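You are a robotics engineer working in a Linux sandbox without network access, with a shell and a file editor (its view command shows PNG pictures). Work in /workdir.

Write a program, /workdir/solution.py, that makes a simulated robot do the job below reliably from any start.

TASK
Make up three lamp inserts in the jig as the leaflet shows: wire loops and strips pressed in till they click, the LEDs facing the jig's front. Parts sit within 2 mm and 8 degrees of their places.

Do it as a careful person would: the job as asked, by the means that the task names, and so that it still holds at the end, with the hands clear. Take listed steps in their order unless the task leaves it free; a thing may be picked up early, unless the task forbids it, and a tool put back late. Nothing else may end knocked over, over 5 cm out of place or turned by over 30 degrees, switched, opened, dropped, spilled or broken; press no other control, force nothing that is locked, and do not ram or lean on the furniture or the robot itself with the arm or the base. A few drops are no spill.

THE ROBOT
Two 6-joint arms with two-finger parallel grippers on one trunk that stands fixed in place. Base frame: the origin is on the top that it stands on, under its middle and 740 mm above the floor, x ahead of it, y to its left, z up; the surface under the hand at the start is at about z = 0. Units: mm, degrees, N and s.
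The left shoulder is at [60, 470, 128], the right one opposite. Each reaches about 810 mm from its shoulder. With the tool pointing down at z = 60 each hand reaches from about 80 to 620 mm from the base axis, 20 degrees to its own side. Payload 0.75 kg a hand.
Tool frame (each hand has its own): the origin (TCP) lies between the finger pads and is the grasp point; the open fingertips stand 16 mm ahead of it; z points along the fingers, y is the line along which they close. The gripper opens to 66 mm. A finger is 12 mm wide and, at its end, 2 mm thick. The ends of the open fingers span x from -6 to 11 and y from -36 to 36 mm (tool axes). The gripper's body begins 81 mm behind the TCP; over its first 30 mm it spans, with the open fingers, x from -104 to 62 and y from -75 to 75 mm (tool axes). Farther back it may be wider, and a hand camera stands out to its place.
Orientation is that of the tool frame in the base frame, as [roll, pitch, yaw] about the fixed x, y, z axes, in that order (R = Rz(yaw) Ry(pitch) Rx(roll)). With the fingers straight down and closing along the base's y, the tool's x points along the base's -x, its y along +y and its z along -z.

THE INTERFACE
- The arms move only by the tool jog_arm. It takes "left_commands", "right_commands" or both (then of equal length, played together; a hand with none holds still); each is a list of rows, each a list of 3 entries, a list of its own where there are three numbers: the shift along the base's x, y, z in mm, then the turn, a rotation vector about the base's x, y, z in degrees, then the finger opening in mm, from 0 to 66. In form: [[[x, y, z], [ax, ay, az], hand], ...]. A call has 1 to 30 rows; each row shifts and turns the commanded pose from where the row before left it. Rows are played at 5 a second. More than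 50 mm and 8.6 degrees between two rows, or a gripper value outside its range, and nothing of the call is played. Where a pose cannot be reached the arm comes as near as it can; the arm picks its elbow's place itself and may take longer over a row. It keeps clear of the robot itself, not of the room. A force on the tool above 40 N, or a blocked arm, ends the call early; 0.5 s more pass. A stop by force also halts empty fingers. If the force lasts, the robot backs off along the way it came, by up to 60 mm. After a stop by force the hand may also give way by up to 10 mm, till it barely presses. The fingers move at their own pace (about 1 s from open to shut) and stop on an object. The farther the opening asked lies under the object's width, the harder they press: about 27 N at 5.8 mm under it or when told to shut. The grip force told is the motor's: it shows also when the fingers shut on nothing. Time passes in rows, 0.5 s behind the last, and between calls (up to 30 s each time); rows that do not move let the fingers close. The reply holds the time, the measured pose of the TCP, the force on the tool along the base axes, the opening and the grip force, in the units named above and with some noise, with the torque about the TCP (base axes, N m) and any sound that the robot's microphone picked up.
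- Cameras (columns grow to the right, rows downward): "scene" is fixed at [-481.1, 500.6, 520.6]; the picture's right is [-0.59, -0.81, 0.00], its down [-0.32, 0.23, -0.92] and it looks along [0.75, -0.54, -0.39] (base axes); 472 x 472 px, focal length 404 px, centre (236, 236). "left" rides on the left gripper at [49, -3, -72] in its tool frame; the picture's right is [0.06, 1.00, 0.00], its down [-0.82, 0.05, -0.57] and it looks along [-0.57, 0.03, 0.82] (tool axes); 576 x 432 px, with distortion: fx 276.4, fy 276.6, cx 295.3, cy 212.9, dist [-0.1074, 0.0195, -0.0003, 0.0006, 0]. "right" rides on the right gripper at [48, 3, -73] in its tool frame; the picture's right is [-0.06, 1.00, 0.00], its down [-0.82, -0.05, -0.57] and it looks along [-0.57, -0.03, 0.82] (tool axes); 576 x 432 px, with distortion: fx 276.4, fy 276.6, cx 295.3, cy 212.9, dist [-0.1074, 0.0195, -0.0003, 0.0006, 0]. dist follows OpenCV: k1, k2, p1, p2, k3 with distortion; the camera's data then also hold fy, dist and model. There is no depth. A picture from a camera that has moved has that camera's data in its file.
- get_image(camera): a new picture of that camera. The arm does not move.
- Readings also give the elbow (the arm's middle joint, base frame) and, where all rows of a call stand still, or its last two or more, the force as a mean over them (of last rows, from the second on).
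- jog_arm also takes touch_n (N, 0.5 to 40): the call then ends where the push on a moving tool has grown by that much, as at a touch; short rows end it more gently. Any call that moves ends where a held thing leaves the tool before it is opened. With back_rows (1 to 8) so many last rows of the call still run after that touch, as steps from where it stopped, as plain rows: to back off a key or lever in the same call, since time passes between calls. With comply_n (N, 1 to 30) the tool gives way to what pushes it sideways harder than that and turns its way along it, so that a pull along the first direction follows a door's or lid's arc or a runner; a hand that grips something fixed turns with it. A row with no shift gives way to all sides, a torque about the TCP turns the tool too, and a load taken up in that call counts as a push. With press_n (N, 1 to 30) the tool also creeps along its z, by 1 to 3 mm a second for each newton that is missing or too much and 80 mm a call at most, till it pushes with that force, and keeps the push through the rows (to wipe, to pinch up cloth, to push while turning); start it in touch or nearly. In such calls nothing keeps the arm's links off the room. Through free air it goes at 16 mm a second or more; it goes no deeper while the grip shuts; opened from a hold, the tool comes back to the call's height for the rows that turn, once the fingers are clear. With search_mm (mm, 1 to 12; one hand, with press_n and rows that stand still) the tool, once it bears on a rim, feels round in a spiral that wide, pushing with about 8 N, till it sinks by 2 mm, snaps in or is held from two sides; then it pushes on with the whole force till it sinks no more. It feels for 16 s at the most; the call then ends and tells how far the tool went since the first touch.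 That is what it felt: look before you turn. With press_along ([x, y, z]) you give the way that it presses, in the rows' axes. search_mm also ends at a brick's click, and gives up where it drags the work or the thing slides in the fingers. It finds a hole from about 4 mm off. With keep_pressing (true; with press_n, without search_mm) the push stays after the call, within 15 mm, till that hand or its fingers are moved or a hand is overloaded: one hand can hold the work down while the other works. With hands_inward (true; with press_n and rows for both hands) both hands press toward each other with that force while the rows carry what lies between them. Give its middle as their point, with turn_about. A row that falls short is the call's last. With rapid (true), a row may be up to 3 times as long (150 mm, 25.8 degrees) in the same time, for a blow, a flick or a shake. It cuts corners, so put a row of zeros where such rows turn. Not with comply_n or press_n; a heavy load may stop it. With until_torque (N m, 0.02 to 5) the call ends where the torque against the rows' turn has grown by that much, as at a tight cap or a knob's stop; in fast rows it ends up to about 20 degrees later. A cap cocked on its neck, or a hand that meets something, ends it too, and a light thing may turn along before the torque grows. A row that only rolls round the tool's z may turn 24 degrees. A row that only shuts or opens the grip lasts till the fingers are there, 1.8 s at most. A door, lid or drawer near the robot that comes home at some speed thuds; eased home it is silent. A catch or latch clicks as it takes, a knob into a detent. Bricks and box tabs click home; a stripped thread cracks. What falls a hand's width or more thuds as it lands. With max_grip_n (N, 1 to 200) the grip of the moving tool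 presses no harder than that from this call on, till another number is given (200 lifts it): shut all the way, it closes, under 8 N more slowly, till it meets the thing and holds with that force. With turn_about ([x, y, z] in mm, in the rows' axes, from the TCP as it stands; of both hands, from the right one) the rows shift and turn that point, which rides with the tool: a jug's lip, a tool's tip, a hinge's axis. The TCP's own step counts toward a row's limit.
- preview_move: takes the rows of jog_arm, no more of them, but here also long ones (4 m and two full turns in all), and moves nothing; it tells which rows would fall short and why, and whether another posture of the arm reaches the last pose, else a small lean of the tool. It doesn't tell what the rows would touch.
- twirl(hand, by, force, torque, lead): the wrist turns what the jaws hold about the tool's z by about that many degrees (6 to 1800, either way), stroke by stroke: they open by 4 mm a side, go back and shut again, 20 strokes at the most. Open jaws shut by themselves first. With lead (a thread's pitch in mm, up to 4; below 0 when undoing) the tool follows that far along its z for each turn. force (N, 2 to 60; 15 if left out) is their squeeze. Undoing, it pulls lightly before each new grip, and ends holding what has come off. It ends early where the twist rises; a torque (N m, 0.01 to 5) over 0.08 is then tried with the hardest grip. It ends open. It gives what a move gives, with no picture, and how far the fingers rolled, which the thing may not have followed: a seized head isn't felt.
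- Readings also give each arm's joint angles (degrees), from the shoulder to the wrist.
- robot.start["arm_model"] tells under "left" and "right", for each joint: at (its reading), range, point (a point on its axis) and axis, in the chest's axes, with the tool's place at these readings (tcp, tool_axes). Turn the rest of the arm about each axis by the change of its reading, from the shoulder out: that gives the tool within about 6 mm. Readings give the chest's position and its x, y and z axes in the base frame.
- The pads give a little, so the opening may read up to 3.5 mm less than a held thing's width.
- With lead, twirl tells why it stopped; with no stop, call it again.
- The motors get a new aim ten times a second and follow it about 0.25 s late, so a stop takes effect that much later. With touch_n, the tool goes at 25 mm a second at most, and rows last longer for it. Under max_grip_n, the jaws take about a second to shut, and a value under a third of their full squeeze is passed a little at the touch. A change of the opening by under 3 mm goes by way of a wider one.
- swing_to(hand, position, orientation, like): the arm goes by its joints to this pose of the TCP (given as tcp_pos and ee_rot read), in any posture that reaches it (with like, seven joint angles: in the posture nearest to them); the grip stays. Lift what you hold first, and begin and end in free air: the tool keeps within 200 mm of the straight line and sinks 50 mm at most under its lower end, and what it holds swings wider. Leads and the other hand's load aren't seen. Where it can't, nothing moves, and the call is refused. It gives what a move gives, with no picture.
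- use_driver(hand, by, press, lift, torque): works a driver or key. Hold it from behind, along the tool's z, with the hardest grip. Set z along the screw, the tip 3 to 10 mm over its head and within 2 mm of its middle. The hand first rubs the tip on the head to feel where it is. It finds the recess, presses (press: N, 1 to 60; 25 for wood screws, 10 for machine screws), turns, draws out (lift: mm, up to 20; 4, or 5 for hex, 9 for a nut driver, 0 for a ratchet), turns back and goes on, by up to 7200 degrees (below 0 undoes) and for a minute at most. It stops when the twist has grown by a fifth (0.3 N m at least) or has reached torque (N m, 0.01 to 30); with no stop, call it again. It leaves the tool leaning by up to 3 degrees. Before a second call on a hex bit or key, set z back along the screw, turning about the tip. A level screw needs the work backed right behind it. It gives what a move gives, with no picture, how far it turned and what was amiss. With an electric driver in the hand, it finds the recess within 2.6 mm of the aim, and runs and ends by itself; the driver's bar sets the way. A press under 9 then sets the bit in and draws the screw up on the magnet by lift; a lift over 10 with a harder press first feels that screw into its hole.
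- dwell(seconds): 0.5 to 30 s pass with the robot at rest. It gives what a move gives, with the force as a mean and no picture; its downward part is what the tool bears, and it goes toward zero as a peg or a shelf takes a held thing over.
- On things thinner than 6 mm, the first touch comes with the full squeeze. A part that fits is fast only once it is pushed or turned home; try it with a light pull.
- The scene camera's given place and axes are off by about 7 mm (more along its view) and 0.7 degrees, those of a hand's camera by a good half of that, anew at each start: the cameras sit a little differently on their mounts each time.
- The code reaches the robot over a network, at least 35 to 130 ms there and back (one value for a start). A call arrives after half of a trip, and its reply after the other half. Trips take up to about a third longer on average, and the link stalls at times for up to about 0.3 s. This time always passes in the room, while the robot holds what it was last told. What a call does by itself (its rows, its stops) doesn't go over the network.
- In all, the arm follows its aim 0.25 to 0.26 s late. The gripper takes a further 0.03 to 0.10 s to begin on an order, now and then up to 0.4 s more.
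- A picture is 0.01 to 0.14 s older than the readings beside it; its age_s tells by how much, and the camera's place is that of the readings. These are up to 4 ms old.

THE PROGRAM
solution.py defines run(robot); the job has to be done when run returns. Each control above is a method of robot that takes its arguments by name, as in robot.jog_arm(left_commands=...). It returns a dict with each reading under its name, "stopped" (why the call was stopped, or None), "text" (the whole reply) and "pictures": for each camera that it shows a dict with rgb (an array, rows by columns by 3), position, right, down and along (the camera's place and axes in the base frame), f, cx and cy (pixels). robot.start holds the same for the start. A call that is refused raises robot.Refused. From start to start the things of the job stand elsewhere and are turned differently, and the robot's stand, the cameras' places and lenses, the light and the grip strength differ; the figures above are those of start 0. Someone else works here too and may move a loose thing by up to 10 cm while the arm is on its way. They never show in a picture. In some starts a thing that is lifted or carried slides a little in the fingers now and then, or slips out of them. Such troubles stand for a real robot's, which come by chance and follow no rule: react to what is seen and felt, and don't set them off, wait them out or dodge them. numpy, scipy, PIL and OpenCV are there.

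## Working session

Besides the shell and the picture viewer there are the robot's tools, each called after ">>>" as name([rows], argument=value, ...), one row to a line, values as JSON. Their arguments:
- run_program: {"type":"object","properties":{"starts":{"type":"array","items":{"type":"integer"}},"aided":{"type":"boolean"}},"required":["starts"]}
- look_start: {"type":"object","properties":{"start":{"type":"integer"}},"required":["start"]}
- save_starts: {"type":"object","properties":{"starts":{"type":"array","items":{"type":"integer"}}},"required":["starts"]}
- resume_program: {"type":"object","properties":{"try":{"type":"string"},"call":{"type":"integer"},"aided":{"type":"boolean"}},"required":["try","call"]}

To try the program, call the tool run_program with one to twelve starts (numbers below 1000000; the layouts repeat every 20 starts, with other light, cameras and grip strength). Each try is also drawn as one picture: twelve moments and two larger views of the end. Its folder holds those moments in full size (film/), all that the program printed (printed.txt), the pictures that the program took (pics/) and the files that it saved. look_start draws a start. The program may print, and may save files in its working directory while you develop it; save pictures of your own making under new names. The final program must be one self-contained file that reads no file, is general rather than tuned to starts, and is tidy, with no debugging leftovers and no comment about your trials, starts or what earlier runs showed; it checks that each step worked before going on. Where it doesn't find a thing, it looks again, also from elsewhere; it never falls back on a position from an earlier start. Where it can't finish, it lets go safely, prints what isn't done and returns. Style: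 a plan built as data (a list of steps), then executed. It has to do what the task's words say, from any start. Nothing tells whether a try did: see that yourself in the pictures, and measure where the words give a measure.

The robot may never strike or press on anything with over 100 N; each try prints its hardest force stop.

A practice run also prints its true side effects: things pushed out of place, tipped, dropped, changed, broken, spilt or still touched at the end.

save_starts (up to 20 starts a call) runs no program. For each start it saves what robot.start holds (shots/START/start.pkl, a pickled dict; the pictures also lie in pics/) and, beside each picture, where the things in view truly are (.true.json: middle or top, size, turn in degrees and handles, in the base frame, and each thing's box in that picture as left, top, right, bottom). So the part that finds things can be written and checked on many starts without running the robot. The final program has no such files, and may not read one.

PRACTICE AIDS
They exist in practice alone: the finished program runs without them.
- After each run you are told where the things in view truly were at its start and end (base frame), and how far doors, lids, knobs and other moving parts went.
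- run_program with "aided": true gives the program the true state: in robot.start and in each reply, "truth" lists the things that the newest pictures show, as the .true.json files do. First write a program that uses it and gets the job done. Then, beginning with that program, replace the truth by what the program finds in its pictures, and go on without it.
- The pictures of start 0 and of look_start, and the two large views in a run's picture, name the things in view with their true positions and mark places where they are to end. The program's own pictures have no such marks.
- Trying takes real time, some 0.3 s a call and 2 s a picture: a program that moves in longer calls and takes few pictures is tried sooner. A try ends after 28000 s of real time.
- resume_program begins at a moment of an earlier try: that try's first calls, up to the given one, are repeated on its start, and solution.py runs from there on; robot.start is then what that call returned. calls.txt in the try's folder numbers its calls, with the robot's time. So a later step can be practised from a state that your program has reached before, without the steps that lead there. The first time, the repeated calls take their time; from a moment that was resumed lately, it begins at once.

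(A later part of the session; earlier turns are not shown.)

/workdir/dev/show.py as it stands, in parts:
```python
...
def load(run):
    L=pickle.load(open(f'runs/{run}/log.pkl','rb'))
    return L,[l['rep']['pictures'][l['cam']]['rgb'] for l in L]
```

```bash
cd /workdir; cat dev/base.py dev/kin.py dev/tools.py dev/models.py dev/show.py
```

```text
import numpy as np, pickle, cv2, time
from scipy.spatial.transform import Rotation as Rot
np.set_printoptions(precision=2,suppress=True,linewidth=200)
def rpy(a): return Rot.from_euler('xyz',a,degrees=True).as_matrix()
def rv(v): return Rot.from_rotvec(np.asarray(v,float),degrees=True).as_matrix()
def tovec(R): return Rot.from_matrix(R).as_rotvec(degrees=True)
DOWN=np.diag([-1.,1,-1])
def ori(yaw=0,out=0,roll=0): return rv([0,0,yaw])@rv([0,-out,0])@rv([roll,0,0])@DOWN
class X:
    def __init__(s,robot):
        s.r=robot; s.last=robot.start; s.log=[]
        s.cmd={h:s.pose(h) for h in('left','right')}
        s.w={h:s.last[h+'_gripper_width'] for h in('left','right')}
    def pose(s,h): return np.array(s.last[h+'_tcp_pos']),rpy(s.last[h+'_ee_rot'])
    def jog(s,h,rows,**k):
        s.last=s.r.jog_arm(**{h+'_commands':rows},**k)
        return s.last
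    def go(s,h,p=None,R=None,w=None,step=30,still=1,**k):
        p0,R0=s.cmd[h]
        p=p0 if p is None else np.array(p,float); R=R0 if R is None else R
        if w is not None: s.w[h]=w
        d=p-p0; a=tovec(R@R0.T)
        n=int(max(1,np.ceil(np.linalg.norm(d)/step),np.ceil(np.linalg.norm(a)/7)))
        rows=[[list(d/n),list(a/n),min(66,s.w[h])]]*n+[[[0,0,0],[0,0,0],min(66,s.w[h])]]*still
        for i in range(1,n+1):
            q=ik(h,p0+d*i/n,rv(a*i/n)@R0)
            if q is None or q[1]>70 or q[3]<16 or q[5]>126: print('UNREACH',h,p,i,n,q); return False
        for i in range(0,len(rows),30): s.jog(h,rows[i:i+30],**k)
        s.cmd[h]=(p,R)
        q,Q=s.pose(h)
        print(h,'t',s.last['time_s'],'cmd',p,'err',q-p,tovec(Q@R.T),'F',s.last[h+'_ft_force'],'w',s.last[h+'_gripper_width'],s.last['stopped'],[l for l in s.last['text'].split('\n') if ': [' not in l and '_s' not in l and 'width' not in l and 'finger_f' not in l])
        if s.last['stopped']: s.cmd[h]=s.pose(h)
        return True
    def snap(s,h,tag=''):
        r=s.r.get_image(camera=h)
        s.log.append(dict(tag=tag,cam=h,rep=r,last={k:v for k,v in s.last.items() if k!='pictures'}))
        return r
    def save(s,n='log.pkl'): pickle.dump(s.log,open(n,'wb'))
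SH={'left':np.array([60.,470,128]),'right':np.array([60.,-470,128])}
def _ry(a): c,s=np.cos(a),np.sin(a); return np.array([[c,0,s],[0,1,0],[-s,0,c]])
def _rz(a): c,s=np.cos(a),np.sin(a); return np.array([[c,-s,0],[s,c,0],[0,0,1]])
L1=np.hypot(300,60); A1=np.arctan2(60,300); L2=300.; L3=199.7
def fk(h,q):
    m=-1 if h=='left' else 1
    q=np.radians(q)
    R=_rz(m*q[0])@_ry(q[1]); e=SH[h]+R@np.array([60.,0,300])
    R=R@_ry(q[3]); w=e+R[:,2]*L2
    R=R@_rz(m*q[4])@_ry(q[5])@_rz(m*q[6])
    return w+R[:,2]*L3,R,e,w
def ik(h,p,R,flip=False):
    m=-1 if h=='left' else 1
    w=np.asarray(p)-R[:,2]*L3-SH[h]
    a=np.arctan2(w[1],w[0]); r=np.hypot(w[0],w[1]); d=np.linalg.norm(w)
    c=(d*d-L1*L1-L2*L2)/(2*L1*L2)
    if abs(c)>1: return None
    b=np.arccos(c); up=np.arctan2(r,w[2])-np.arctan2(L2*np.sin(b),L1+L2*np.cos(b))
    q1=up-A1; q3=b+A1
    M=(_rz(a)@_ry(q1+q3)).T@R
    s=-1 if flip else 1
    q5=s*np.arccos(np.clip(M[2,2],-1,1)); q4=np.arctan2(s*M[1,2],s*M[0,2]); q6=np.arctan2(s*M[2,1],-s*M[2,0])
    return np.degrees([m*a,q1,0,q3,m*q4,q5,m*q6])
def ray(c,uv):
    uv=np.asarray(uv,float).reshape(-1,1,2)
    K=np.array([[c['f'],0,c['cx']],[0,c.get('fy',c['f']),c['cy']],[0,0,1]])
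    n=cv2.undistortPoints(uv,K,np.array(c.get('dist',np.zeros(5)),float)).reshape(-1,2)
    return n[:,:1]*np.array(c['right'])+n[:,1:]*np.array(c['down'])+np.array(c['along'])
def onz(c,uv,z):
    d=ray(c,uv); p=np.array(c['position'])
    return p+d*((z-p[2])/d[:,2:])
def look(target,yaw,out,dist,roll=0,up=0):
    R=ori(yaw,out,roll)
    al=R@np.array([-0.57,0,0.82]); dn=R@np.array([-0.82,0,-0.57])
    d=al*np.cos(np.radians(up))-dn*np.sin(np.radians(up))
    cam=np.array(target,float)-d*dist
    return cam-R@np.array([49,0,-72.]),R
import pickle,time,sys,os,json
for f in ('src/a_math.py','src/b_shapes_core.py','src/c_vision.py','dev/show.py','dev/models.py'): exec(open('/workdir/'+f).read())
np.set_printoptions(precision=2,suppress=True,linewidth=200)
def views(run):
    L=pickle.load(open(f'runs/{run}/log.pkl','rb'))
    return L,[View(l['rep']['pictures'][l['cam']]) for l in L]
def overlay(view,bodies,k=3,side=True,size=None):
    w=Window(view,apply(bodies[0][1],bodies[0][0].corners))
    if w.empty: return np.zeros((20,20,3),np.uint8)
    if size: k=size/max(w.width,w.height)
    im=cv2.resize((np.clip(w.image,0,1)**1.6*255).astype(np.uint8),None,fx=k,fy=k,interpolation=cv2.INTER_CUBIC)
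    quads=np.concatenate([apply(a,s.quads) for s,a in bodies]); patch=np.concatenate([[-1]]+[s.patch+1000*i for i,(s,a) in enumerate(bodies)])
    q,_=rasterise(quads,w.f*k,w.centre*k+(k-1)/2,im.shape[1],im.shape[0]); q=patch[q+1]
    e=np.zeros(q.shape,bool); e[1:]|=q[1:]!=q[:-1]; e[:,1:]|=q[:,1:]!=q[:,:-1]
    o=im.copy(); o[e]=(o[e]*.35+np.array([255,0,0])*.65).astype(np.uint8)
    return np.hstack([im,o]) if side else o
def lab(im,t):
    im=np.ascontiguousarray(im); cv2.putText(im,str(t),(3,14),0,.5,(255,255,0),1); return im
def light_blob(view,near,r=90):
    im=view.image; sat=(im.max(2)-im.min(2))/im.max(2).clip(.01)
    m=((sat<.1)&(im.max(2)>.5)&view.usable).astype(np.uint8)
    m=cv2.morphologyEx(m,cv2.MORPH_CLOSE,np.ones((11,11)))
    n,l,st,ce=cv2.connectedComponentsWithStats(m)
    c=[(norm(ce[i]-near),i) for i in range(1,n) if st[i,4]>600]
    return ce[min(c)[1]]
def calibrate(model,P,free,items,iters=4,delta=.15,sig=1.0,around=None,doubt=None,shrink=1):
    """items: list of [view,pose]; refines shape parameters and poses together."""
    P=dict(P); P0=dict(P); doubt=spread(8,8,8,4,4,5) if doubt is None else doubt
    for it in range(iters):
        pass
        H=np.eye(len(free))/sig**2; b=np.array([P0[k]-P[k] for k in free])/sig**2; sc=[]
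        for item in items:
            v,at=item[:2]; ar=item[2] if len(item)>2 else []; ex=item[3:]
            if ex or item is items[0]: s0=model(P,*ex); sp=[(model({**P,k:P[k]+delta},*ex),model({**P,k:P[k]-delta},*ex)) for k in free]
            m=match(v,s0,at,doubt,(shrink,),around=ar); at=item[1]=m.at; sc.append(m.score)
            w=Window(v,apply(at,s0.corners),shrink)
            sh,col,own,near=w.draw([(s0,at),*ar]); mine=own==0
            used=(cv2.dilate(mine.astype(np.uint8),np.ones((5,5),np.uint8))>0)&w.usable; wt=used.astype(np.float32)
            _,r=w.explain(sh,col,wt); r=(r**2).sum(1); scale=2*r.mean(); wt[used]=1/(1+r/scale)
            c,r=w.explain(sh,col,wt); J=[w.motion(sh@c,near,mine,at)[used].reshape(-1,6)]
            allc=np.sqrt(np.concatenate([[WOOD]]+[s.colours for s,_ in [(s0,at),*ar]])/255.).astype(np.float32)
            def ids(s):
                bodies=[(s,at),*ar]
                quads=np.concatenate([apply(a,x.quads) for x,a in bodies]); firsts=np.cumsum([1]+[len(x.colours) for x,_ in bodies])
                patch=np.concatenate([[0]]+[x.patch+f for (x,_),f in zip(bodies,firsts)])
                return patch[rasterise(quads,w.f*3,w.centre*3+1,w.width*3,w.height*3)[0]+1]
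            allc[np.unique(ids(s0))]=c
            for a,bb in sp:
                d=cv2.resize(allc[ids(a)]-allc[ids(bb)],(w.width,w.height),interpolation=cv2.INTER_AREA)/(2*delta)
                J.append(band_pass(d,w.blur)[used].reshape(-1,1))
            J=np.hstack(J).astype(float); Wt=np.repeat(wt[used],3)[:,None]/(scale*12)
            A=(J*Wt).T@J; g=(J*Wt).T@r.ravel(); K=A[6:,:6]@np.linalg.inv(A[:6,:6]+np.linalg.inv(doubt))
            H+=A[6:,6:]-K@A[:6,6:]; b+=g[6:]-K@g[:6]
        st=np.linalg.solve(H,b)
        for k,d in zip(free,st): P[k]+=float(np.clip(d*1.3,-.8,.8))
        print(it,np.round(np.mean(sc),3),np.round(sc,2),flush=True)
    print({k:round(P[k],2) for k in P}); print('sd',dict(zip(free,np.round(np.sqrt(np.diag(np.linalg.inv(H))),2).tolist())))
    return P
def crude_mask(v,h):
    m=np.zeros(v.usable.shape,np.uint8)
    d=0 if h=='left' else -16
    a,b=(0,14) if h=='left' else (18,5)
    cv2.fillPoly(m,[np.array([(0,260),(255+d,182+a),(262+d,225+a),(190+d,512),(0,512)]),np.array([(656,260),(432+d,182+b),(425+d,225+b),(505+d,512),(656,512)])],1)
    v.usable&=m==0
CAPP=dict(fl=1.5,ro=19.8,ri=18.3,rz=4.5,fz=1.6,bx=6,bx0=-6,by=12.5,bz=13,tx=3.2,ty=7.5,tz=21,tw=.6,sx=1.1,sy=5.3,sd=2.5,
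  px=12,px0=-12,py=7,ph=2.9,pz=10,pw=.6,pt=.7,pd=3,tab0=20,tab1=25.3,taby=2.2,tabz=5,cx0=9.5,cx1=14.5,cy=3.3,cz=4.5,plx=4,ply=10,nx=1.4,ny=9.3,bar=8.3,R=21)
def cap_model(p):
    g=type('o',(),p); s=Shape()
    s.strip(circle(g.R,0),circle(g.R,g.fl),SHADE,4).strip(circle(g.R,g.fl),circle(g.ro,g.fl),WHITE,4)
    s.strip(circle(g.ro,g.fl),circle(g.ro,g.rz),SHADE,4).strip(circle(g.ro,g.rz),circle(g.ri,g.rz),WHITE,4)
    s.strip(circle(g.ri,g.rz),circle(g.ri,g.fz),GREY,4).strip(circle(g.ri,g.fz),circle(0,g.fz),GREY)
    s.block(oblong(g.bx0,g.bx,-g.by,g.by,g.bz),g.fz,WHITE,SHADE)
    s.socket([centred(0,0,g.tx,g.ty,g.tz),centred(0,0,g.tx-g.tw,g.ty-g.tw,g.tz),centred(0,0,g.sx,g.sy,g.tz-g.sd)],g.bz,WHITE,SHADE,SHADE)
    for x in (g.px,g.px0):
        for y in (g.py,-g.py):
            s.socket([centred(x,y,g.ph,g.ph,g.pz),centred(x,y,g.ph-g.pw,g.ph-g.pw,g.pz),centred(x,y,g.pt,g.pt,g.pz-g.pd)],g.fz,GREY,DARK,(85,90,88))
    s.block(oblong(g.tab0,g.tab1,-g.taby,g.taby,g.tabz),0,WHITE,SHADE)
    s.block(oblong(g.cx0,g.cx1,-g.cy,g.cy,g.cz),g.fz,COPPER,DARK)
    z=g.bz+.05
    s.add([centred(g.plx,g.ply,1.5,.3,z),centred(g.plx,g.ply,.3,1.5,z)],DARK)
    s.add([centred(0,g.bar,2.4,.3,z),centred(0,-g.bar,2.4,.3,z)],DARK)
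    s.add([oblong(-g.nx,g.nx,g.ny,g.by,z),oblong(-g.nx,g.nx,-g.by,-g.ny,z)],(110,100,96))
    return s
CAPP={'fl': 1.86, 'ro': 19.75, 'ri': 18.41, 'rz': 3.76, 'fz': 1.36, 'bx': 6.49, 'bx0': -6.47, 'by': 12.76, 'bz': 12.54, 'tx': 3.18, 'ty': 7.59, 'tz': 21.2, 'tw': 0.78, 'sx': 1.0, 'sy': 5.35, 'sd': 1.96, 'px': 11.9, 'px0': -11.94, 'py': 6.95, 'ph': 2.85, 'pz': 9.74, 'pw': 0.62, 'pt': 0.72, 'pd': 1.82, 'tab0': 19.8, 'tab1': 25.31, 'taby': 2.46, 'tabz': 3.8, 'cx0': 9.1, 'cx1': 14.3, 'cy': 3.97, 'cz': 4.93, 'plx': 3.5, 'ply': 10.89, 'nx': 2.29, 'ny': 9.34, 'bar': 7.81, 'R': 21}
JIGP=dict(ro=27.5,rm=24,ri=22,h=6.5,hc=4,gap=3.8,pitch=88,x0=-50,x1=40,hy=135,t=12,lx0=-46,lx1=-34,ly=42)
def ring_model(g):
    s=Shape()
    def c(r,z):
        a=circle(r,z,17,-170,170); 
        for e,n in((0,1),(-1,-2)):
            sg=np.sign(a[e,1]); a[e,1]=sg*g.gap
        return a
    l=[c(g.ro,0),c(g.ro,g.h),c(g.rm,g.h),c(g.ri,g.hc),c(g.ri,0)]
    s.strip(l[0],l[1],NAVY,4).strip(l[1],l[2],BLUE,2).strip(l[2],l[3],BLUE,6).strip(l[3],l[4],NAVY,4)
    s.add([l[0][0],l[1][0],l[2][0],l[4][0]],NAVY).add([l[4][-1],l[2][-1],l[1][-1],l[0][-1]],NAVY)
    return s
def jig_model(p):
    g=type('o',(),p); s=Shape(); r=ring_model(g)
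    s.block(oblong(g.x0,g.x1,-g.hy,g.hy,0),-g.t,PLATE,(40,25,20))
    s.add(oblong(g.lx0,g.lx1,-g.ly,g.ly,.2),(170,168,160))
    for y in(-1,0,1): s.join(r,pose((0,y*g.pitch,0)))
    return s
LRP=dict(bx=49,by=72,t=12,dx=26,dy=45,hx=10.8,hy=3.3,h=6,sx=8.4,sy=1.4)
def lrack_model(p):
    g=type('o',(),p); s=Shape()
    s.block(centred(0,0,g.bx,g.by,0),-g.t,BOARD,(60,42,22))
    for x in(-g.dx,g.dx):
        for y in(-g.dy,0,g.dy):
            top,mouth=centred(x,y,g.hx,g.hy,g.h),centred(x,y,g.sx,g.sy,g.h)
            s.sleeve(top*[1,1,0],top,NAVY).sleeve(top,mouth,BLUE,1).add(mouth,NAVY)
    return s
SRP=dict(bx=22,by=85,t=12,dy=58,hx=3.5,hy=7.6,h=24,sx=1.2,sy=5.3)
def srack_model(p):
    g=type('o',(),p); s=Shape()
    s.block(centred(0,0,g.bx,g.by,0),-g.t,BOARD,(60,42,22))
    for y in(-g.dy,0,g.dy):
        top,mouth=centred(0,y,g.hx,g.hy,g.h),centred(0,y,g.sx,g.sy,g.h)
        s.sleeve(top*[1,1,0],top,(40,60,100)).sleeve(top,mouth,BLUE,1).add(mouth,NAVY)
    return s
JIGP=dict(ro=27.3,rm=23.5,ri=22,h=6,hc=4,gap=3.8,pitch=90,x0=-52,x1=42,hy=138,t=12,lx0=-48,lx1=-34,ly=46)
LOOPP=dict(w=7,r=1,top=25,pin=5,pr=.5,arc=7)
def tube(path,r,sides=6):
    t=np.gradient(path,axis=0); t/=np.linalg.norm(t,axis=1,keepdims=True); n=np.cross(t,X)
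    a=np.linspace(0,2*np.pi,sides+1)
    rings=path[:,None]+r*(np.cos(a)[None,:,None]*X+np.sin(a)[None,:,None]*n[:,None])
    return np.stack([rings[:-1,:-1],rings[:-1,1:],rings[1:,1:],rings[1:,:-1]],2)
def loop_model(p):
    g=type('o',(),p); s=Shape()
    a=np.linspace(0,np.pi,11); zc=g.top-g.r-g.arc
    path=np.vstack([[0,g.w,g.pin],[0,g.w,zc-1],np.stack([0*a,g.w*np.cos(a),zc+g.arc*np.sin(a)],1),[0,-g.w,zc-1],[0,-g.w,g.pin]])
    q=tube(path,g.r*1.04,8)
    for part in (q[:2],q[2:5],q[5:9],q[9:12],q[12:]): s.add(part,(185,183,180))
    for y in(g.w,-g.w): s.add(tube(np.array([[0,y,0],[0,y,g.pin]]),g.pr),(110,105,100))
    return s
LRP=dict(bx=53,by=75,t=12,dx=26,dy=45,hx=10.8,hy=3.3,h=6,sx=8.4,sy=1.4,lean=1.0,**LOOPP)
def lrack_full(p):
    s=lrack_model(p); l=loop_model(p)
    for x in(-1,1):
        for y in(-1,0,1):
            sg=-1 if (x,y)==(1,-1) else 1
            s.join(l,pose((x*p['dx'],y*p['dy'],0),turn(X*-sg*p['lean']*3)@turn(Z*-90)))
    return s
SRP=dict(bx=22,by=84,t=12,dy=58,hx=4.2,hy=8.5,h=28,sx=1.2,sy=5.3)
JIGP={'ro': 27.2, 'rm': 23.52, 'ri': 21.59, 'h': 6.51, 'hc': 4.06, 'gap': 3.83, 'pitch': 90, 'x0': -52, 'x1': 44, 'hy': 140, 't': 12, 'lx0': -48.6, 'lx1': -37.2, 'ly': 48.5}
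LRP={'bx': 52.02, 'by': 74.68, 't': 12, 'dx': 26.02, 'dy': 45, 'hx': 10.63, 'hy': 3.42, 'h': 5.28, 'sx': 8.4, 'sy': 1.1, 'lean': 1.0, 'w': 7.05, 'r': 0.91, 'top': 24.95, 'pin': 5, 'pr': 0.5, 'arc': 6.68}
SRP={'bx': 24, 'by': 84, 't': 12, 'dy': 58, 'hx': 4.4, 'hy': 9.5, 'h': 28.2, 'sx': 1.6, 'sy': 6.5}
FINP=dict(zt=16,xa=-4.5,xb=5,t=1.6,xa2=-22,xb2=22,yi=1.5,yo=17,hz=4,hx=0.5,hw=4.5,kx=22,kz=-50,kr=7,ky=17)
def finger_model(p,opening):
    g=type('o',(),p); s=Shape(); z2=-45
    for sg in(1,-1):
        f=Shape()
        tip=oblong(g.xa,g.xb,0,g.t,g.zt); root=oblong(g.xa2,g.xb2,g.yi,g.yo,z2)
        f.add(tip,BLACK).sleeve(root,tip,BLACK)
        yy=lambda z:g.yi*(g.zt-z)/(g.zt-z2)-.05
        f.add([[g.hx,yy(g.hz),g.hz],[g.hx,yy(g.hz),g.hz],[g.xa2+g.hw,yy(z2),z2],[g.xb2-g.hw,yy(z2),z2]],(8,8,8))
        c=circle(g.kr,0,12)[::-1]; a=np.stack([c[:,0]+g.kx,c[:,2]+g.yi,c[:,1]+g.kz],1)
        f.strip(a,a+Y*(g.ky-g.yi),BLACK,3).strip(a*0+[g.kx,g.yi,g.kz],a,BLACK)
        f.sleeve(oblong(-22,22,g.yi+.5,g.ky,-85),oblong(g.xa2,g.xb2,g.yi,g.ky,z2),BLACK)
        f.quads=f.quads+Y*opening/2
        if sg<0: f.quads=(f.quads*[1,-1,1])[:,::-1]
        s.join(f,np.eye(4))
    return s
FINP=dict(zt=16,xa=-4.5,xb=5.8,t=.8,xa1=-12.5,xb1=14,yi1=1.2,yo1=11,xa2=-22,xb2=24,yi=3,yo=22,hz=2,hx=0.5,hw=3,kx=23,kz=-55,kr=8.5,ky=23,y0=0,y0b=0)
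def finger_model(p,opening):
    g=type('o',(),p); s=Shape(); z1=-14; z2=-55
    for sg in(1,-1):
        f=Shape()
        tip=oblong(g.xa,g.xb,g.y0,g.t,g.zt); tip[1,1]=g.y0b; mid=oblong(g.xa1,g.xb1,g.yi1,g.yo1,z1); root=oblong(g.xa2,g.xb2,g.yi,g.yo,z2)
        f.add(tip,BLACK).sleeve(mid,tip,BLACK).sleeve(root,mid,BLACK)
        c=circle(g.kr,0,12)[::-1]; a=np.stack([c[:,0]+g.kx,c[:,2]+g.yi,c[:,1]+g.kz],1)
        f.strip(a,a+Y*(g.ky-g.yi),BLACK,3).strip(a*0+[g.kx,g.yi,g.kz],a,BLACK)
        f.sleeve(oblong(-22,22,g.yi+.5,g.ky,-75),oblong(g.xa2,g.xb2,g.yi,g.ky,z2),BLACK)
        f.quads=f.quads+Y*opening/2
        if sg<0: f.quads=(f.quads*[1,-1,1])[:,::-1]
        s.join(f,np.eye(4))
    return s
import pickle,sys,cv2,numpy as np
def sheet(ims,out,cols=2):
    h=max(i.shape[0] for i in ims); w=max(i.shape[1] for i in ims)
    ims=[np.pad(i,((0,h-i.shape[0]),(0,w-i.shape[1]),(0,0))) for i in ims]
    while len(ims)%cols: ims.append(ims[0]*0)
    cv2.imwrite(out,np.vstack([np.hstack(ims[i:i+cols]) for i in range(0,len(ims),cols)])[:,:,::-1])
def crop(im,x0,y0,x1,y1,k=3,rot=False,gamma=1):
    c=im[max(0,y0):y1,max(0,x0):x1]
    if gamma!=1: c=(255*(c/255.)**gamma).astype(np.uint8)
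    c=cv2.resize(c,None,fx=k,fy=k,interpolation=cv2.INTER_CUBIC)
    return np.ascontiguousarray(c[::-1,::-1] if rot else c)
def load(run):
    L=pickle.load(open(f'runs/{run}/log.pkl','rb'))
    return L,[l['rep']['pictures'][l['cam']]['rgb'] for l in L]
```

View /workdir/start0/pics/000_scene.png

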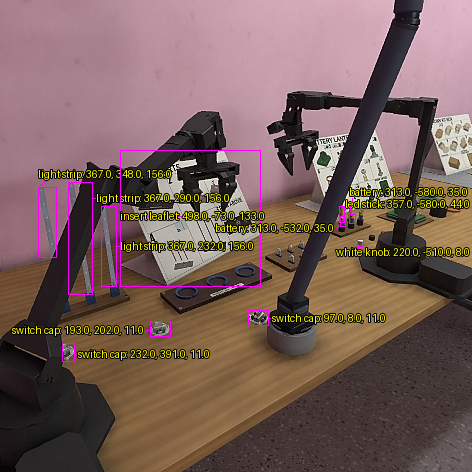

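View /workdir/view/scenes0.png

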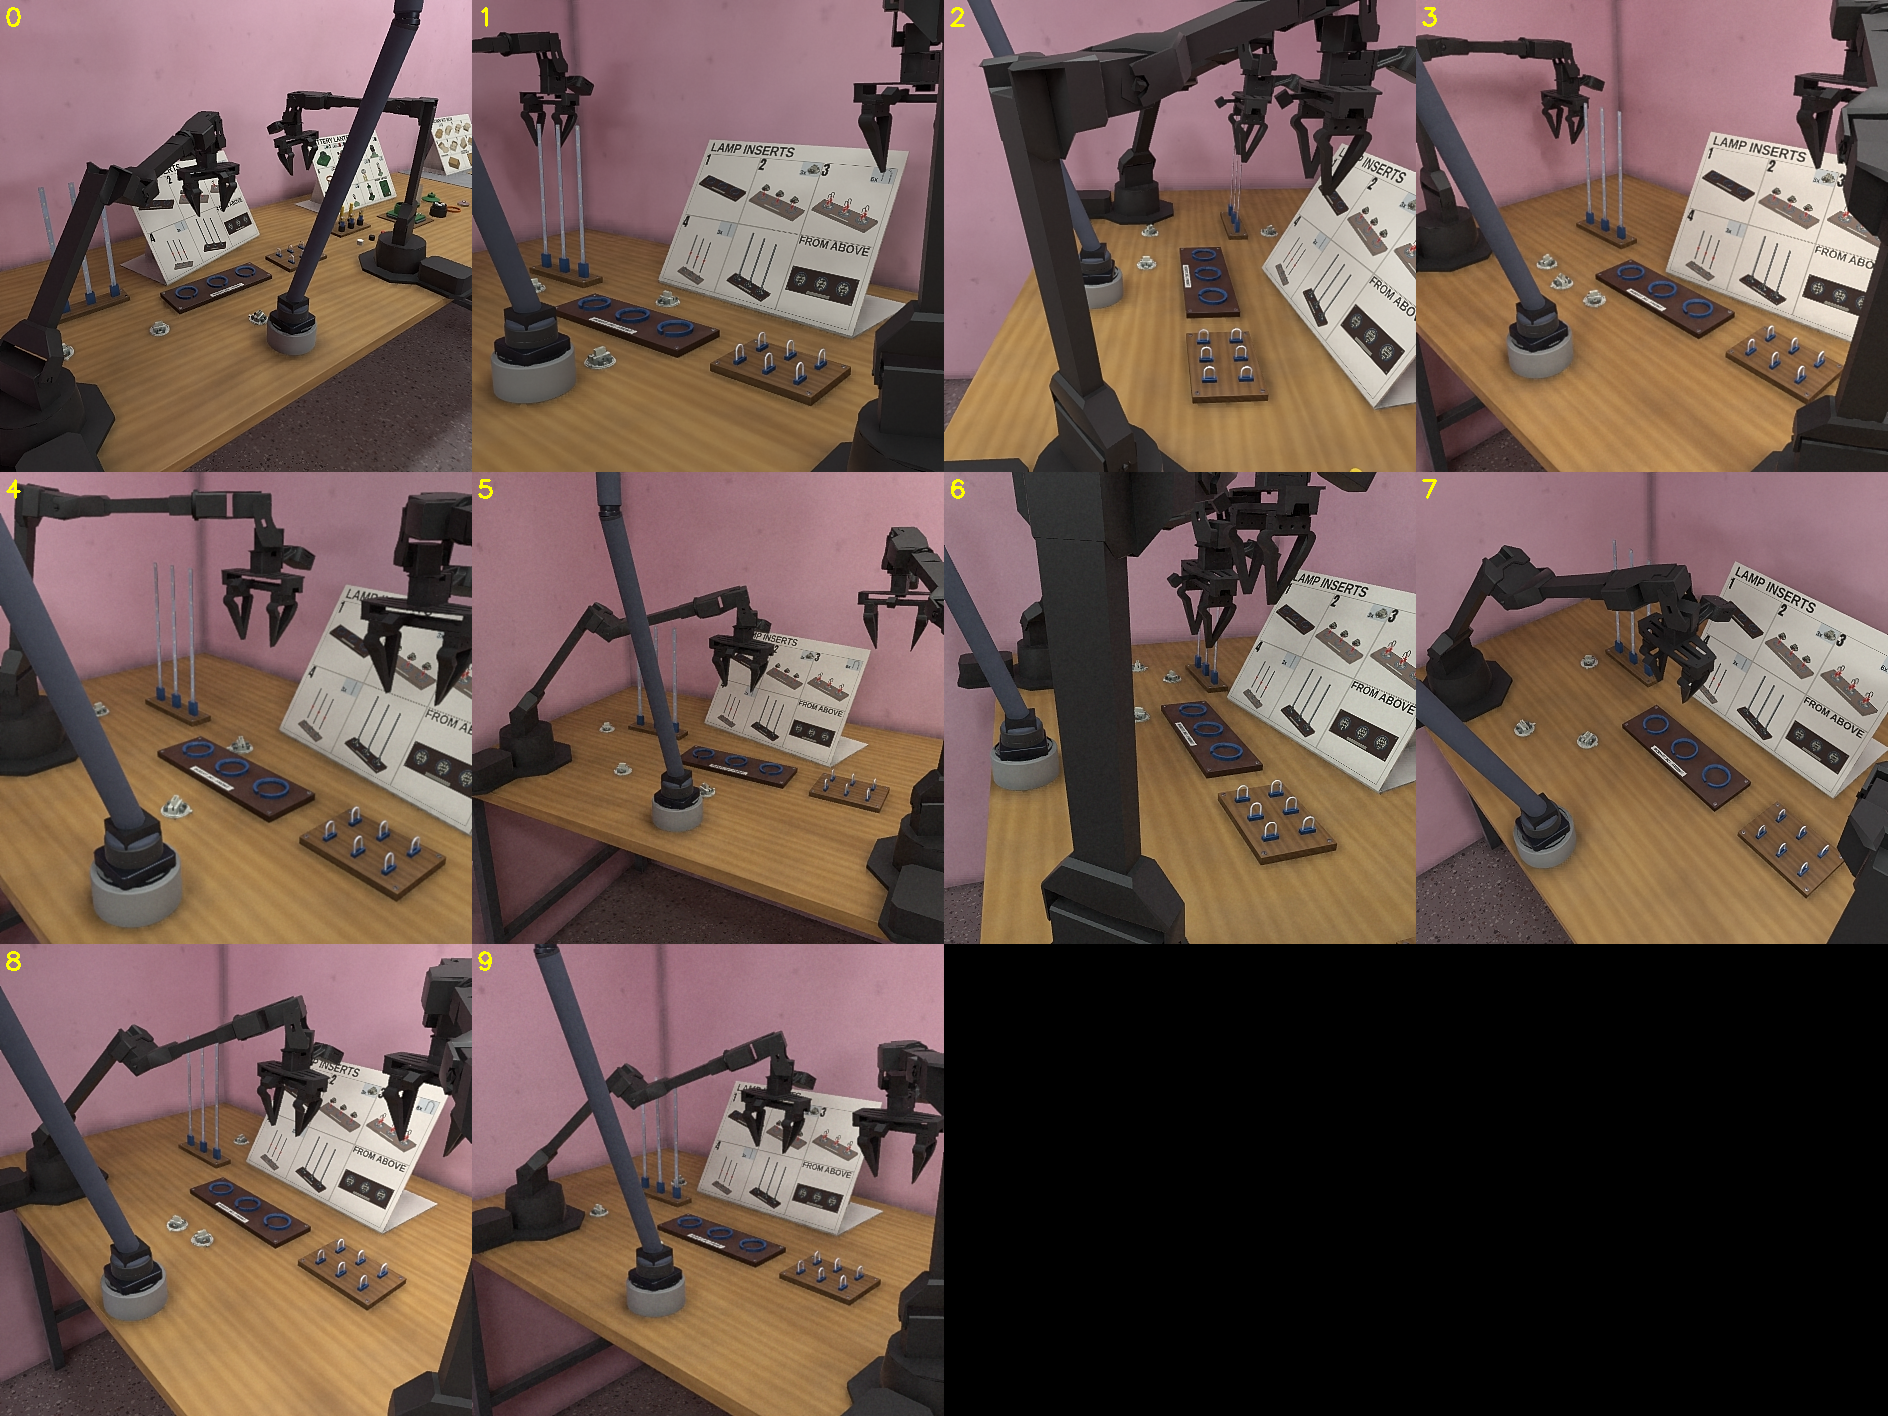

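```bash
cd /workdir; cat dev/e3.py; ls runs/*; python -c "
import json
for s in range(20):
    import glob
    t={}
    for f in glob.glob(f'shots/{s}/pics/*.true.json'):
        d=json.load(open(f))
        for o in (d if isinstance(d,list) else d.get('things',d)):
            t[o['name']]=o
    print(s,[(n[-1],o['centre'][:2],o['yaw']) for n,o in sorted(t.items()) if 'cap' in n],[(o['centre'][:2],o['yaw']) for n,o in t.items() if 'leaf' in n])
"
```

```text
def run(robot):
    x=X(robot); rec=[]
    x.go('left',[250,200,130],ori(-40,10)); x.go('right',[300,-50,110],ori(60,25))
    def both(qs,n=1,still=0):
        rows={}
        for h in qs:
            p,R,_,_=fk(h,qs[h]); p0,R0=x.cmd[h]
            rows[h+'_commands']=[[list((p-p0)/n),list(tovec(R@R0.T)/n),66]]*n+[[[0,0,0],[0,0,0],66]]*still; x.cmd[h]=(p,R)
        x.last=robot.jog_arm(**rows); rec.append(dict(cmd={h:np.array(qs[h]) for h in qs},rep={k:v for k,v in x.last.items() if k!='pictures'}))
    q0={h:ik(h,*x.cmd[h]) for h in x.cmd}; e=np.array([1,.7,0,-1,2,2,2.])
    for a in [2]+list(np.arange(1.8,-2.01,-.2))+list(np.arange(-1.8,2.01,.2)):
        both({h:q0[h]+e*a for h in q0})
    both({h:q0[h] for h in q0})
    for i in range(10): both({h:q0[h] for h in q0})
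    rng=np.random.default_rng(0)
    for i in range(25):
        d=rng.normal(size=7)*e*.8
        both({h:q0[h]+d for h in q0}); both({h:q0[h]+d for h in q0})
    pickle.dump(rec,open('rec.pkl','wb'))
    x.go('right',[300,-200,200],ori(0,0))
    x.go('left',[170,280,130],ori(-20,-25))
    for w in (66,50,36,24,16,8,3,0):
        x.go('left',w=w,still=3); x.snap('left','fing')
    x.go('left',w=40,still=3)
    # the right hand's fingers seen from the left hand
    x.go('left',[230,200,150],ori(-90,15),w=66)
    x.go('right',[230,0,120],ori(90,0),w=30)
    x.go('left',[230,110,105],ori(-90,40)); x.snap('left','other')
    x.go('left',[230,200,150],ori(-90,15))
    x.go('right',[230,0,120],ori(0,0),w=30)
    x.go('left',[230,110,105],ori(-90,40)); x.snap('left','other')
    x.go('left',[230,200,150],ori(-90,15))
    x.go('right',[230,0,120],ori(45,0),w=30)
    x.go('left',[230,110,105],ori(-90,40)); x.snap('left','other')
    x.go('right',w=0,still=3); x.snap('left','other')
    x.go('left',[230,280,150],ori(-90,15))
    x.go('right',[230,0,150],ori(0,0),w=66)
    x.go('left',[230,250,200],ori(-90,50)); x.snap('left','other'); x.snap('scene')
    x.go('right',[230,0,150],ori(90,0),w=66); x.snap('left','other'); x.snap('scene')
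    x.go('right',[150,-250,130],ori(20,-25))
    for w in (66,36,16,0):
        x.go('right',w=w,still=3); x.snap('right','fing')
    x.save()
runs/002_start1:
pics

runs/003_start0:
calls.txt
film
film.png
log.pkl
pics
printed.txt
solution.py

runs/004_start4:
calls.txt
film
film.png
log.pkl
pics
printed.txt
solution.py

runs/005_start4:
calls.txt
film
film.png
log.pkl
pics
printed.txt
solution.py

runs/006_start4:
calls.txt
film
film.png
log.pkl
pics
printed.txt
rec.pkl
solution.py
0 [('p', [232.0, 391.0], -173.0)] [([498.0, -73.0], -74.0)]
1 [('p', [230.0, 325.0], 64.0)] []
2 [('p', [92.0, 127.0], 89.0)] [([466.0, -102.0], -81.0)]
3 [('p', [182.0, 258.0], -70.0)] [([462.0, -135.0], -82.0)]
4 [('p', [140.0, 122.0], -55.0)] [([518.0, 5.0], -98.0)]
5 [('p', [116.0, 224.0], -156.0)] [([519.0, -23.0], -105.0)]
6 [('p', [279.0, 454.0], -11.0)] [([553.0, 23.0], -79.0)]
7 [('p', [190.0, 153.0], -69.0)] [([547.0, -47.0], -89.0)]
8 [('p', [169.0, 142.0], -160.0)] [([562.0, 72.0], -92.0)]
9 [('p', [190.0, 415.0], 179.0)] [([546.0, 138.0], -90.0)]
10 [('p', [439.0, 229.0], -80.0)] []
11 [('p', [183.0, -50.0], 122.0)] []
12 [('p', [-15.0, 329.0], -173.0)] [([483.0, -133.0], -82.0)]
13 [('p', [144.0, 76.0], 18.0)] [([600.0, 47.0], -93.0)]
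14 [('p', [99.0, 11.0], 110.0)] [([498.0, -27.0], -92.0)]
15 [('p', [217.0, 384.0], 96.0)] [([577.0, -131.0], -78.0)]
16 [('p', [328.0, 519.0], 56.0)] [([496.0, -60.0], -94.0)]
17 [('p', [96.0, 341.0], -10.0)] [([467.0, 17.0], -95.0)]
18 [('p', [69.0, 108.0], 10.0)] []
19 [('p', [213.0, 420.0], -174.0)] [([544.0, 81.0], -100.0)]
```

```bash
cd /workdir; cat > dev/layouts.py <<'E'
import json,glob,pickle,numpy as np
SHIFT={0:(0,0),1:(-50,50),2:(-50,50),3:(0,0),4:(0,150),5:(0,0),6:(50,50),7:(50,0),8:(50,100),9:(0,100),10:(50,100),11:(50,0),12:(-50,0),13:(50,50),14:(0,50),15:(50,0),16:(50,100),17:(0,50),18:(0,0),19:(50,150)}
def things(s):
    t={}
    for f in glob.glob(f'/workdir/shots/{s}/pics/*.true.json'):
        d=json.load(open(f))
        for o in (d if isinstance(d,list) else d.get('things',d)):
            t[(o['name'],tuple(o['centre']))]=o
    return list(t.values())
E
python - <<'E'
exec(open('dev/layouts.py').read())
for s in range(20):
    t=things(s); st=pickle.load(open(f'shots/{s}/start.pkl','rb'))
    print(s,SHIFT[s],[(o['centre'][0],o['centre'][1],o['yaw']) for o in t if 'cap' in o['name']],[(o['centre'][:2],o['yaw']) for o in t if 'insert leaf' in o['name']],'L',np.round(st['left_tcp_pos']),'R',np.round(st['right_tcp_pos']))
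print(set(o['name'] for s in range(20) for o in things(s)))
print([o for o in things(0) if 'leaf' in o['name']])
print(st.keys())
E
```

```text
0 (0, 0) [(193.0, 202.0, -19.0), (97.0, 8.0, 22.0), (232.0, 391.0, -173.0)] [([498.0, -73.0], -74.0)] L [287.   4. 210.] R [ 375. -371.  236.]
1 (-50, 50) [(329.0, 74.0, -2.0), (93.0, -14.0, 83.0), (230.0, 325.0, 64.0)] [] L [396. 469. 262.] R [ 348. -332.  269.]
2 (-50, 50) [(397.0, 291.0, 128.0), (99.0, 306.0, -38.0), (92.0, 127.0, 89.0)] [([466.0, -102.0], -81.0)] L [284.  51. 266.] R [ 312. -279.  315.]
3 (0, 0) [(165.0, 75.0, -120.0), (156.0, 170.0, 171.0), (182.0, 258.0, -70.0)] [([462.0, -135.0], -82.0)] L [395. 470. 202.] R [ 268. -322.  340.]
4 (0, 150) [(346.0, 219.0, 146.0), (241.0, 549.0, 97.0), (140.0, 122.0, -55.0)] [([518.0, 5.0], -98.0)] L [369. 196. 211.] R [ 330. -121.  211.]
5 (0, 0) [(309.0, 425.0, -142.0), (122.0, 2.0, -25.0), (116.0, 224.0, -156.0)] [([519.0, -23.0], -105.0)] L [288.  10. 210.] R [ 317. -319.  332.]
6 (50, 50) [(216.0, 164.0, -124.0), (337.0, 358.0, -159.0), (279.0, 454.0, -11.0)] [([553.0, 23.0], -79.0)] L [287.   4. 210.] R [ 274. -224.  322.]
7 (50, 0) [(338.0, 368.0, -137.0), (107.0, 269.0, -2.0), (190.0, 153.0, -69.0)] [([547.0, -47.0], -89.0)] L [287.   7. 210.] R [ 447. -381.  212.]
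8 (50, 100) [(179.0, 67.0, -101.0), (553.0, 399.0, -70.0), (169.0, 142.0, -160.0)] [([562.0, 72.0], -92.0)] L [351.  30. 209.] R [ 327. -260.  276.]
9 (0, 100) [(468.0, 431.0, -90.0), (190.0, 415.0, 179.0)] [([546.0, 138.0], -90.0)] L [351.  31. 209.] R [ 329. -257.  213.]
10 (50, 100) [(419.0, 145.0, 151.0), (332.0, 291.0, 103.0), (439.0, 229.0, -80.0)] [] L [338. 102. 238.] R [ 394. -279.  212.]
11 (50, 0) [(564.0, 252.0, 65.0), (415.0, 70.0, 17.0), (183.0, -50.0, 122.0)] [] L [346.  67. 210.] R [ 354. -359.  234.]
12 (-50, 0) [(232.0, 406.0, -134.0), (427.0, 254.0, 134.0), (-15.0, 329.0, -173.0)] [([483.0, -133.0], -82.0)] L [350.  31. 210.] R [ 348. -388.  284.]
13 (50, 50) [(428.0, 71.0, -106.0), (215.0, 253.0, 112.0), (144.0, 76.0, 18.0)] [([600.0, 47.0], -93.0)] L [288.  -2. 210.] R [ 329. -258.  269.]
14 (0, 50) [(99.0, 11.0, 110.0)] [([498.0, -27.0], -92.0)] L [351.  32. 210.] R [ 392. -277.  212.]
15 (50, 0) [(260.0, 236.0, 89.0), (87.0, 107.0, 49.0), (217.0, 384.0, 96.0)] [([577.0, -131.0], -78.0)] L [350.  39. 210.] R [ 299. -293.  308.]
16 (50, 100) [(410.0, 210.0, -161.0), (211.0, 245.0, -94.0), (328.0, 519.0, 56.0)] [([496.0, -60.0], -94.0)] L [329. 126. 211.] R [ 337. -247.  258.]
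17 (0, 50) [(195.0, 293.0, -56.0), (130.0, 75.0, 155.0), (96.0, 341.0, -10.0)] [([467.0, 17.0], -95.0)] L [344.  78. 211.] R [ 344. -237.  241.]
18 (0, 0) [(375.0, 24.0, -68.0), (128.0, 201.0, -79.0), (69.0, 108.0, 10.0)] [] L [394. 471. 202.] R [ 270. -319.  341.]
19 (50, 150) [(180.0, 257.0, 104.0), (296.0, 370.0, -103.0), (213.0, 420.0, -174.0)] [([544.0, 81.0], -100.0)] L [325. 137. 211.] R [ 334. -108.  211.]
{'switch cap', 'light strip', 'wire loop', 'white knob', 'insert leaflet', 'led stick', 'battery'}
[{'name': 'insert leaflet', 'centre': [498.0, -73.0, 133.0], 'size': [420.0, 193.0, 265.0], 'yaw': -74.0, 'tilt': 0, 'foot_top_z': [0.0, 265.0], 'box': [27, 149, 478, 447]}]
dict_keys(['stopped', 'text', 'time_s', 'left_tcp_pos', 'left_ee_rot', 'left_ft_force', 'left_moment', 'left_gripper_width', 'left_finger_force', 'left_joint angles', 'left_elbow', 'right_tcp_pos', 'right_ee_rot', 'right_ft_force', 'right_moment', 'right_gripper_width', 'right_finger_force', 'right_joint angles', 'right_elbow', 'chest position', 'chest axes', 'pictures', 'arm_model'])
```

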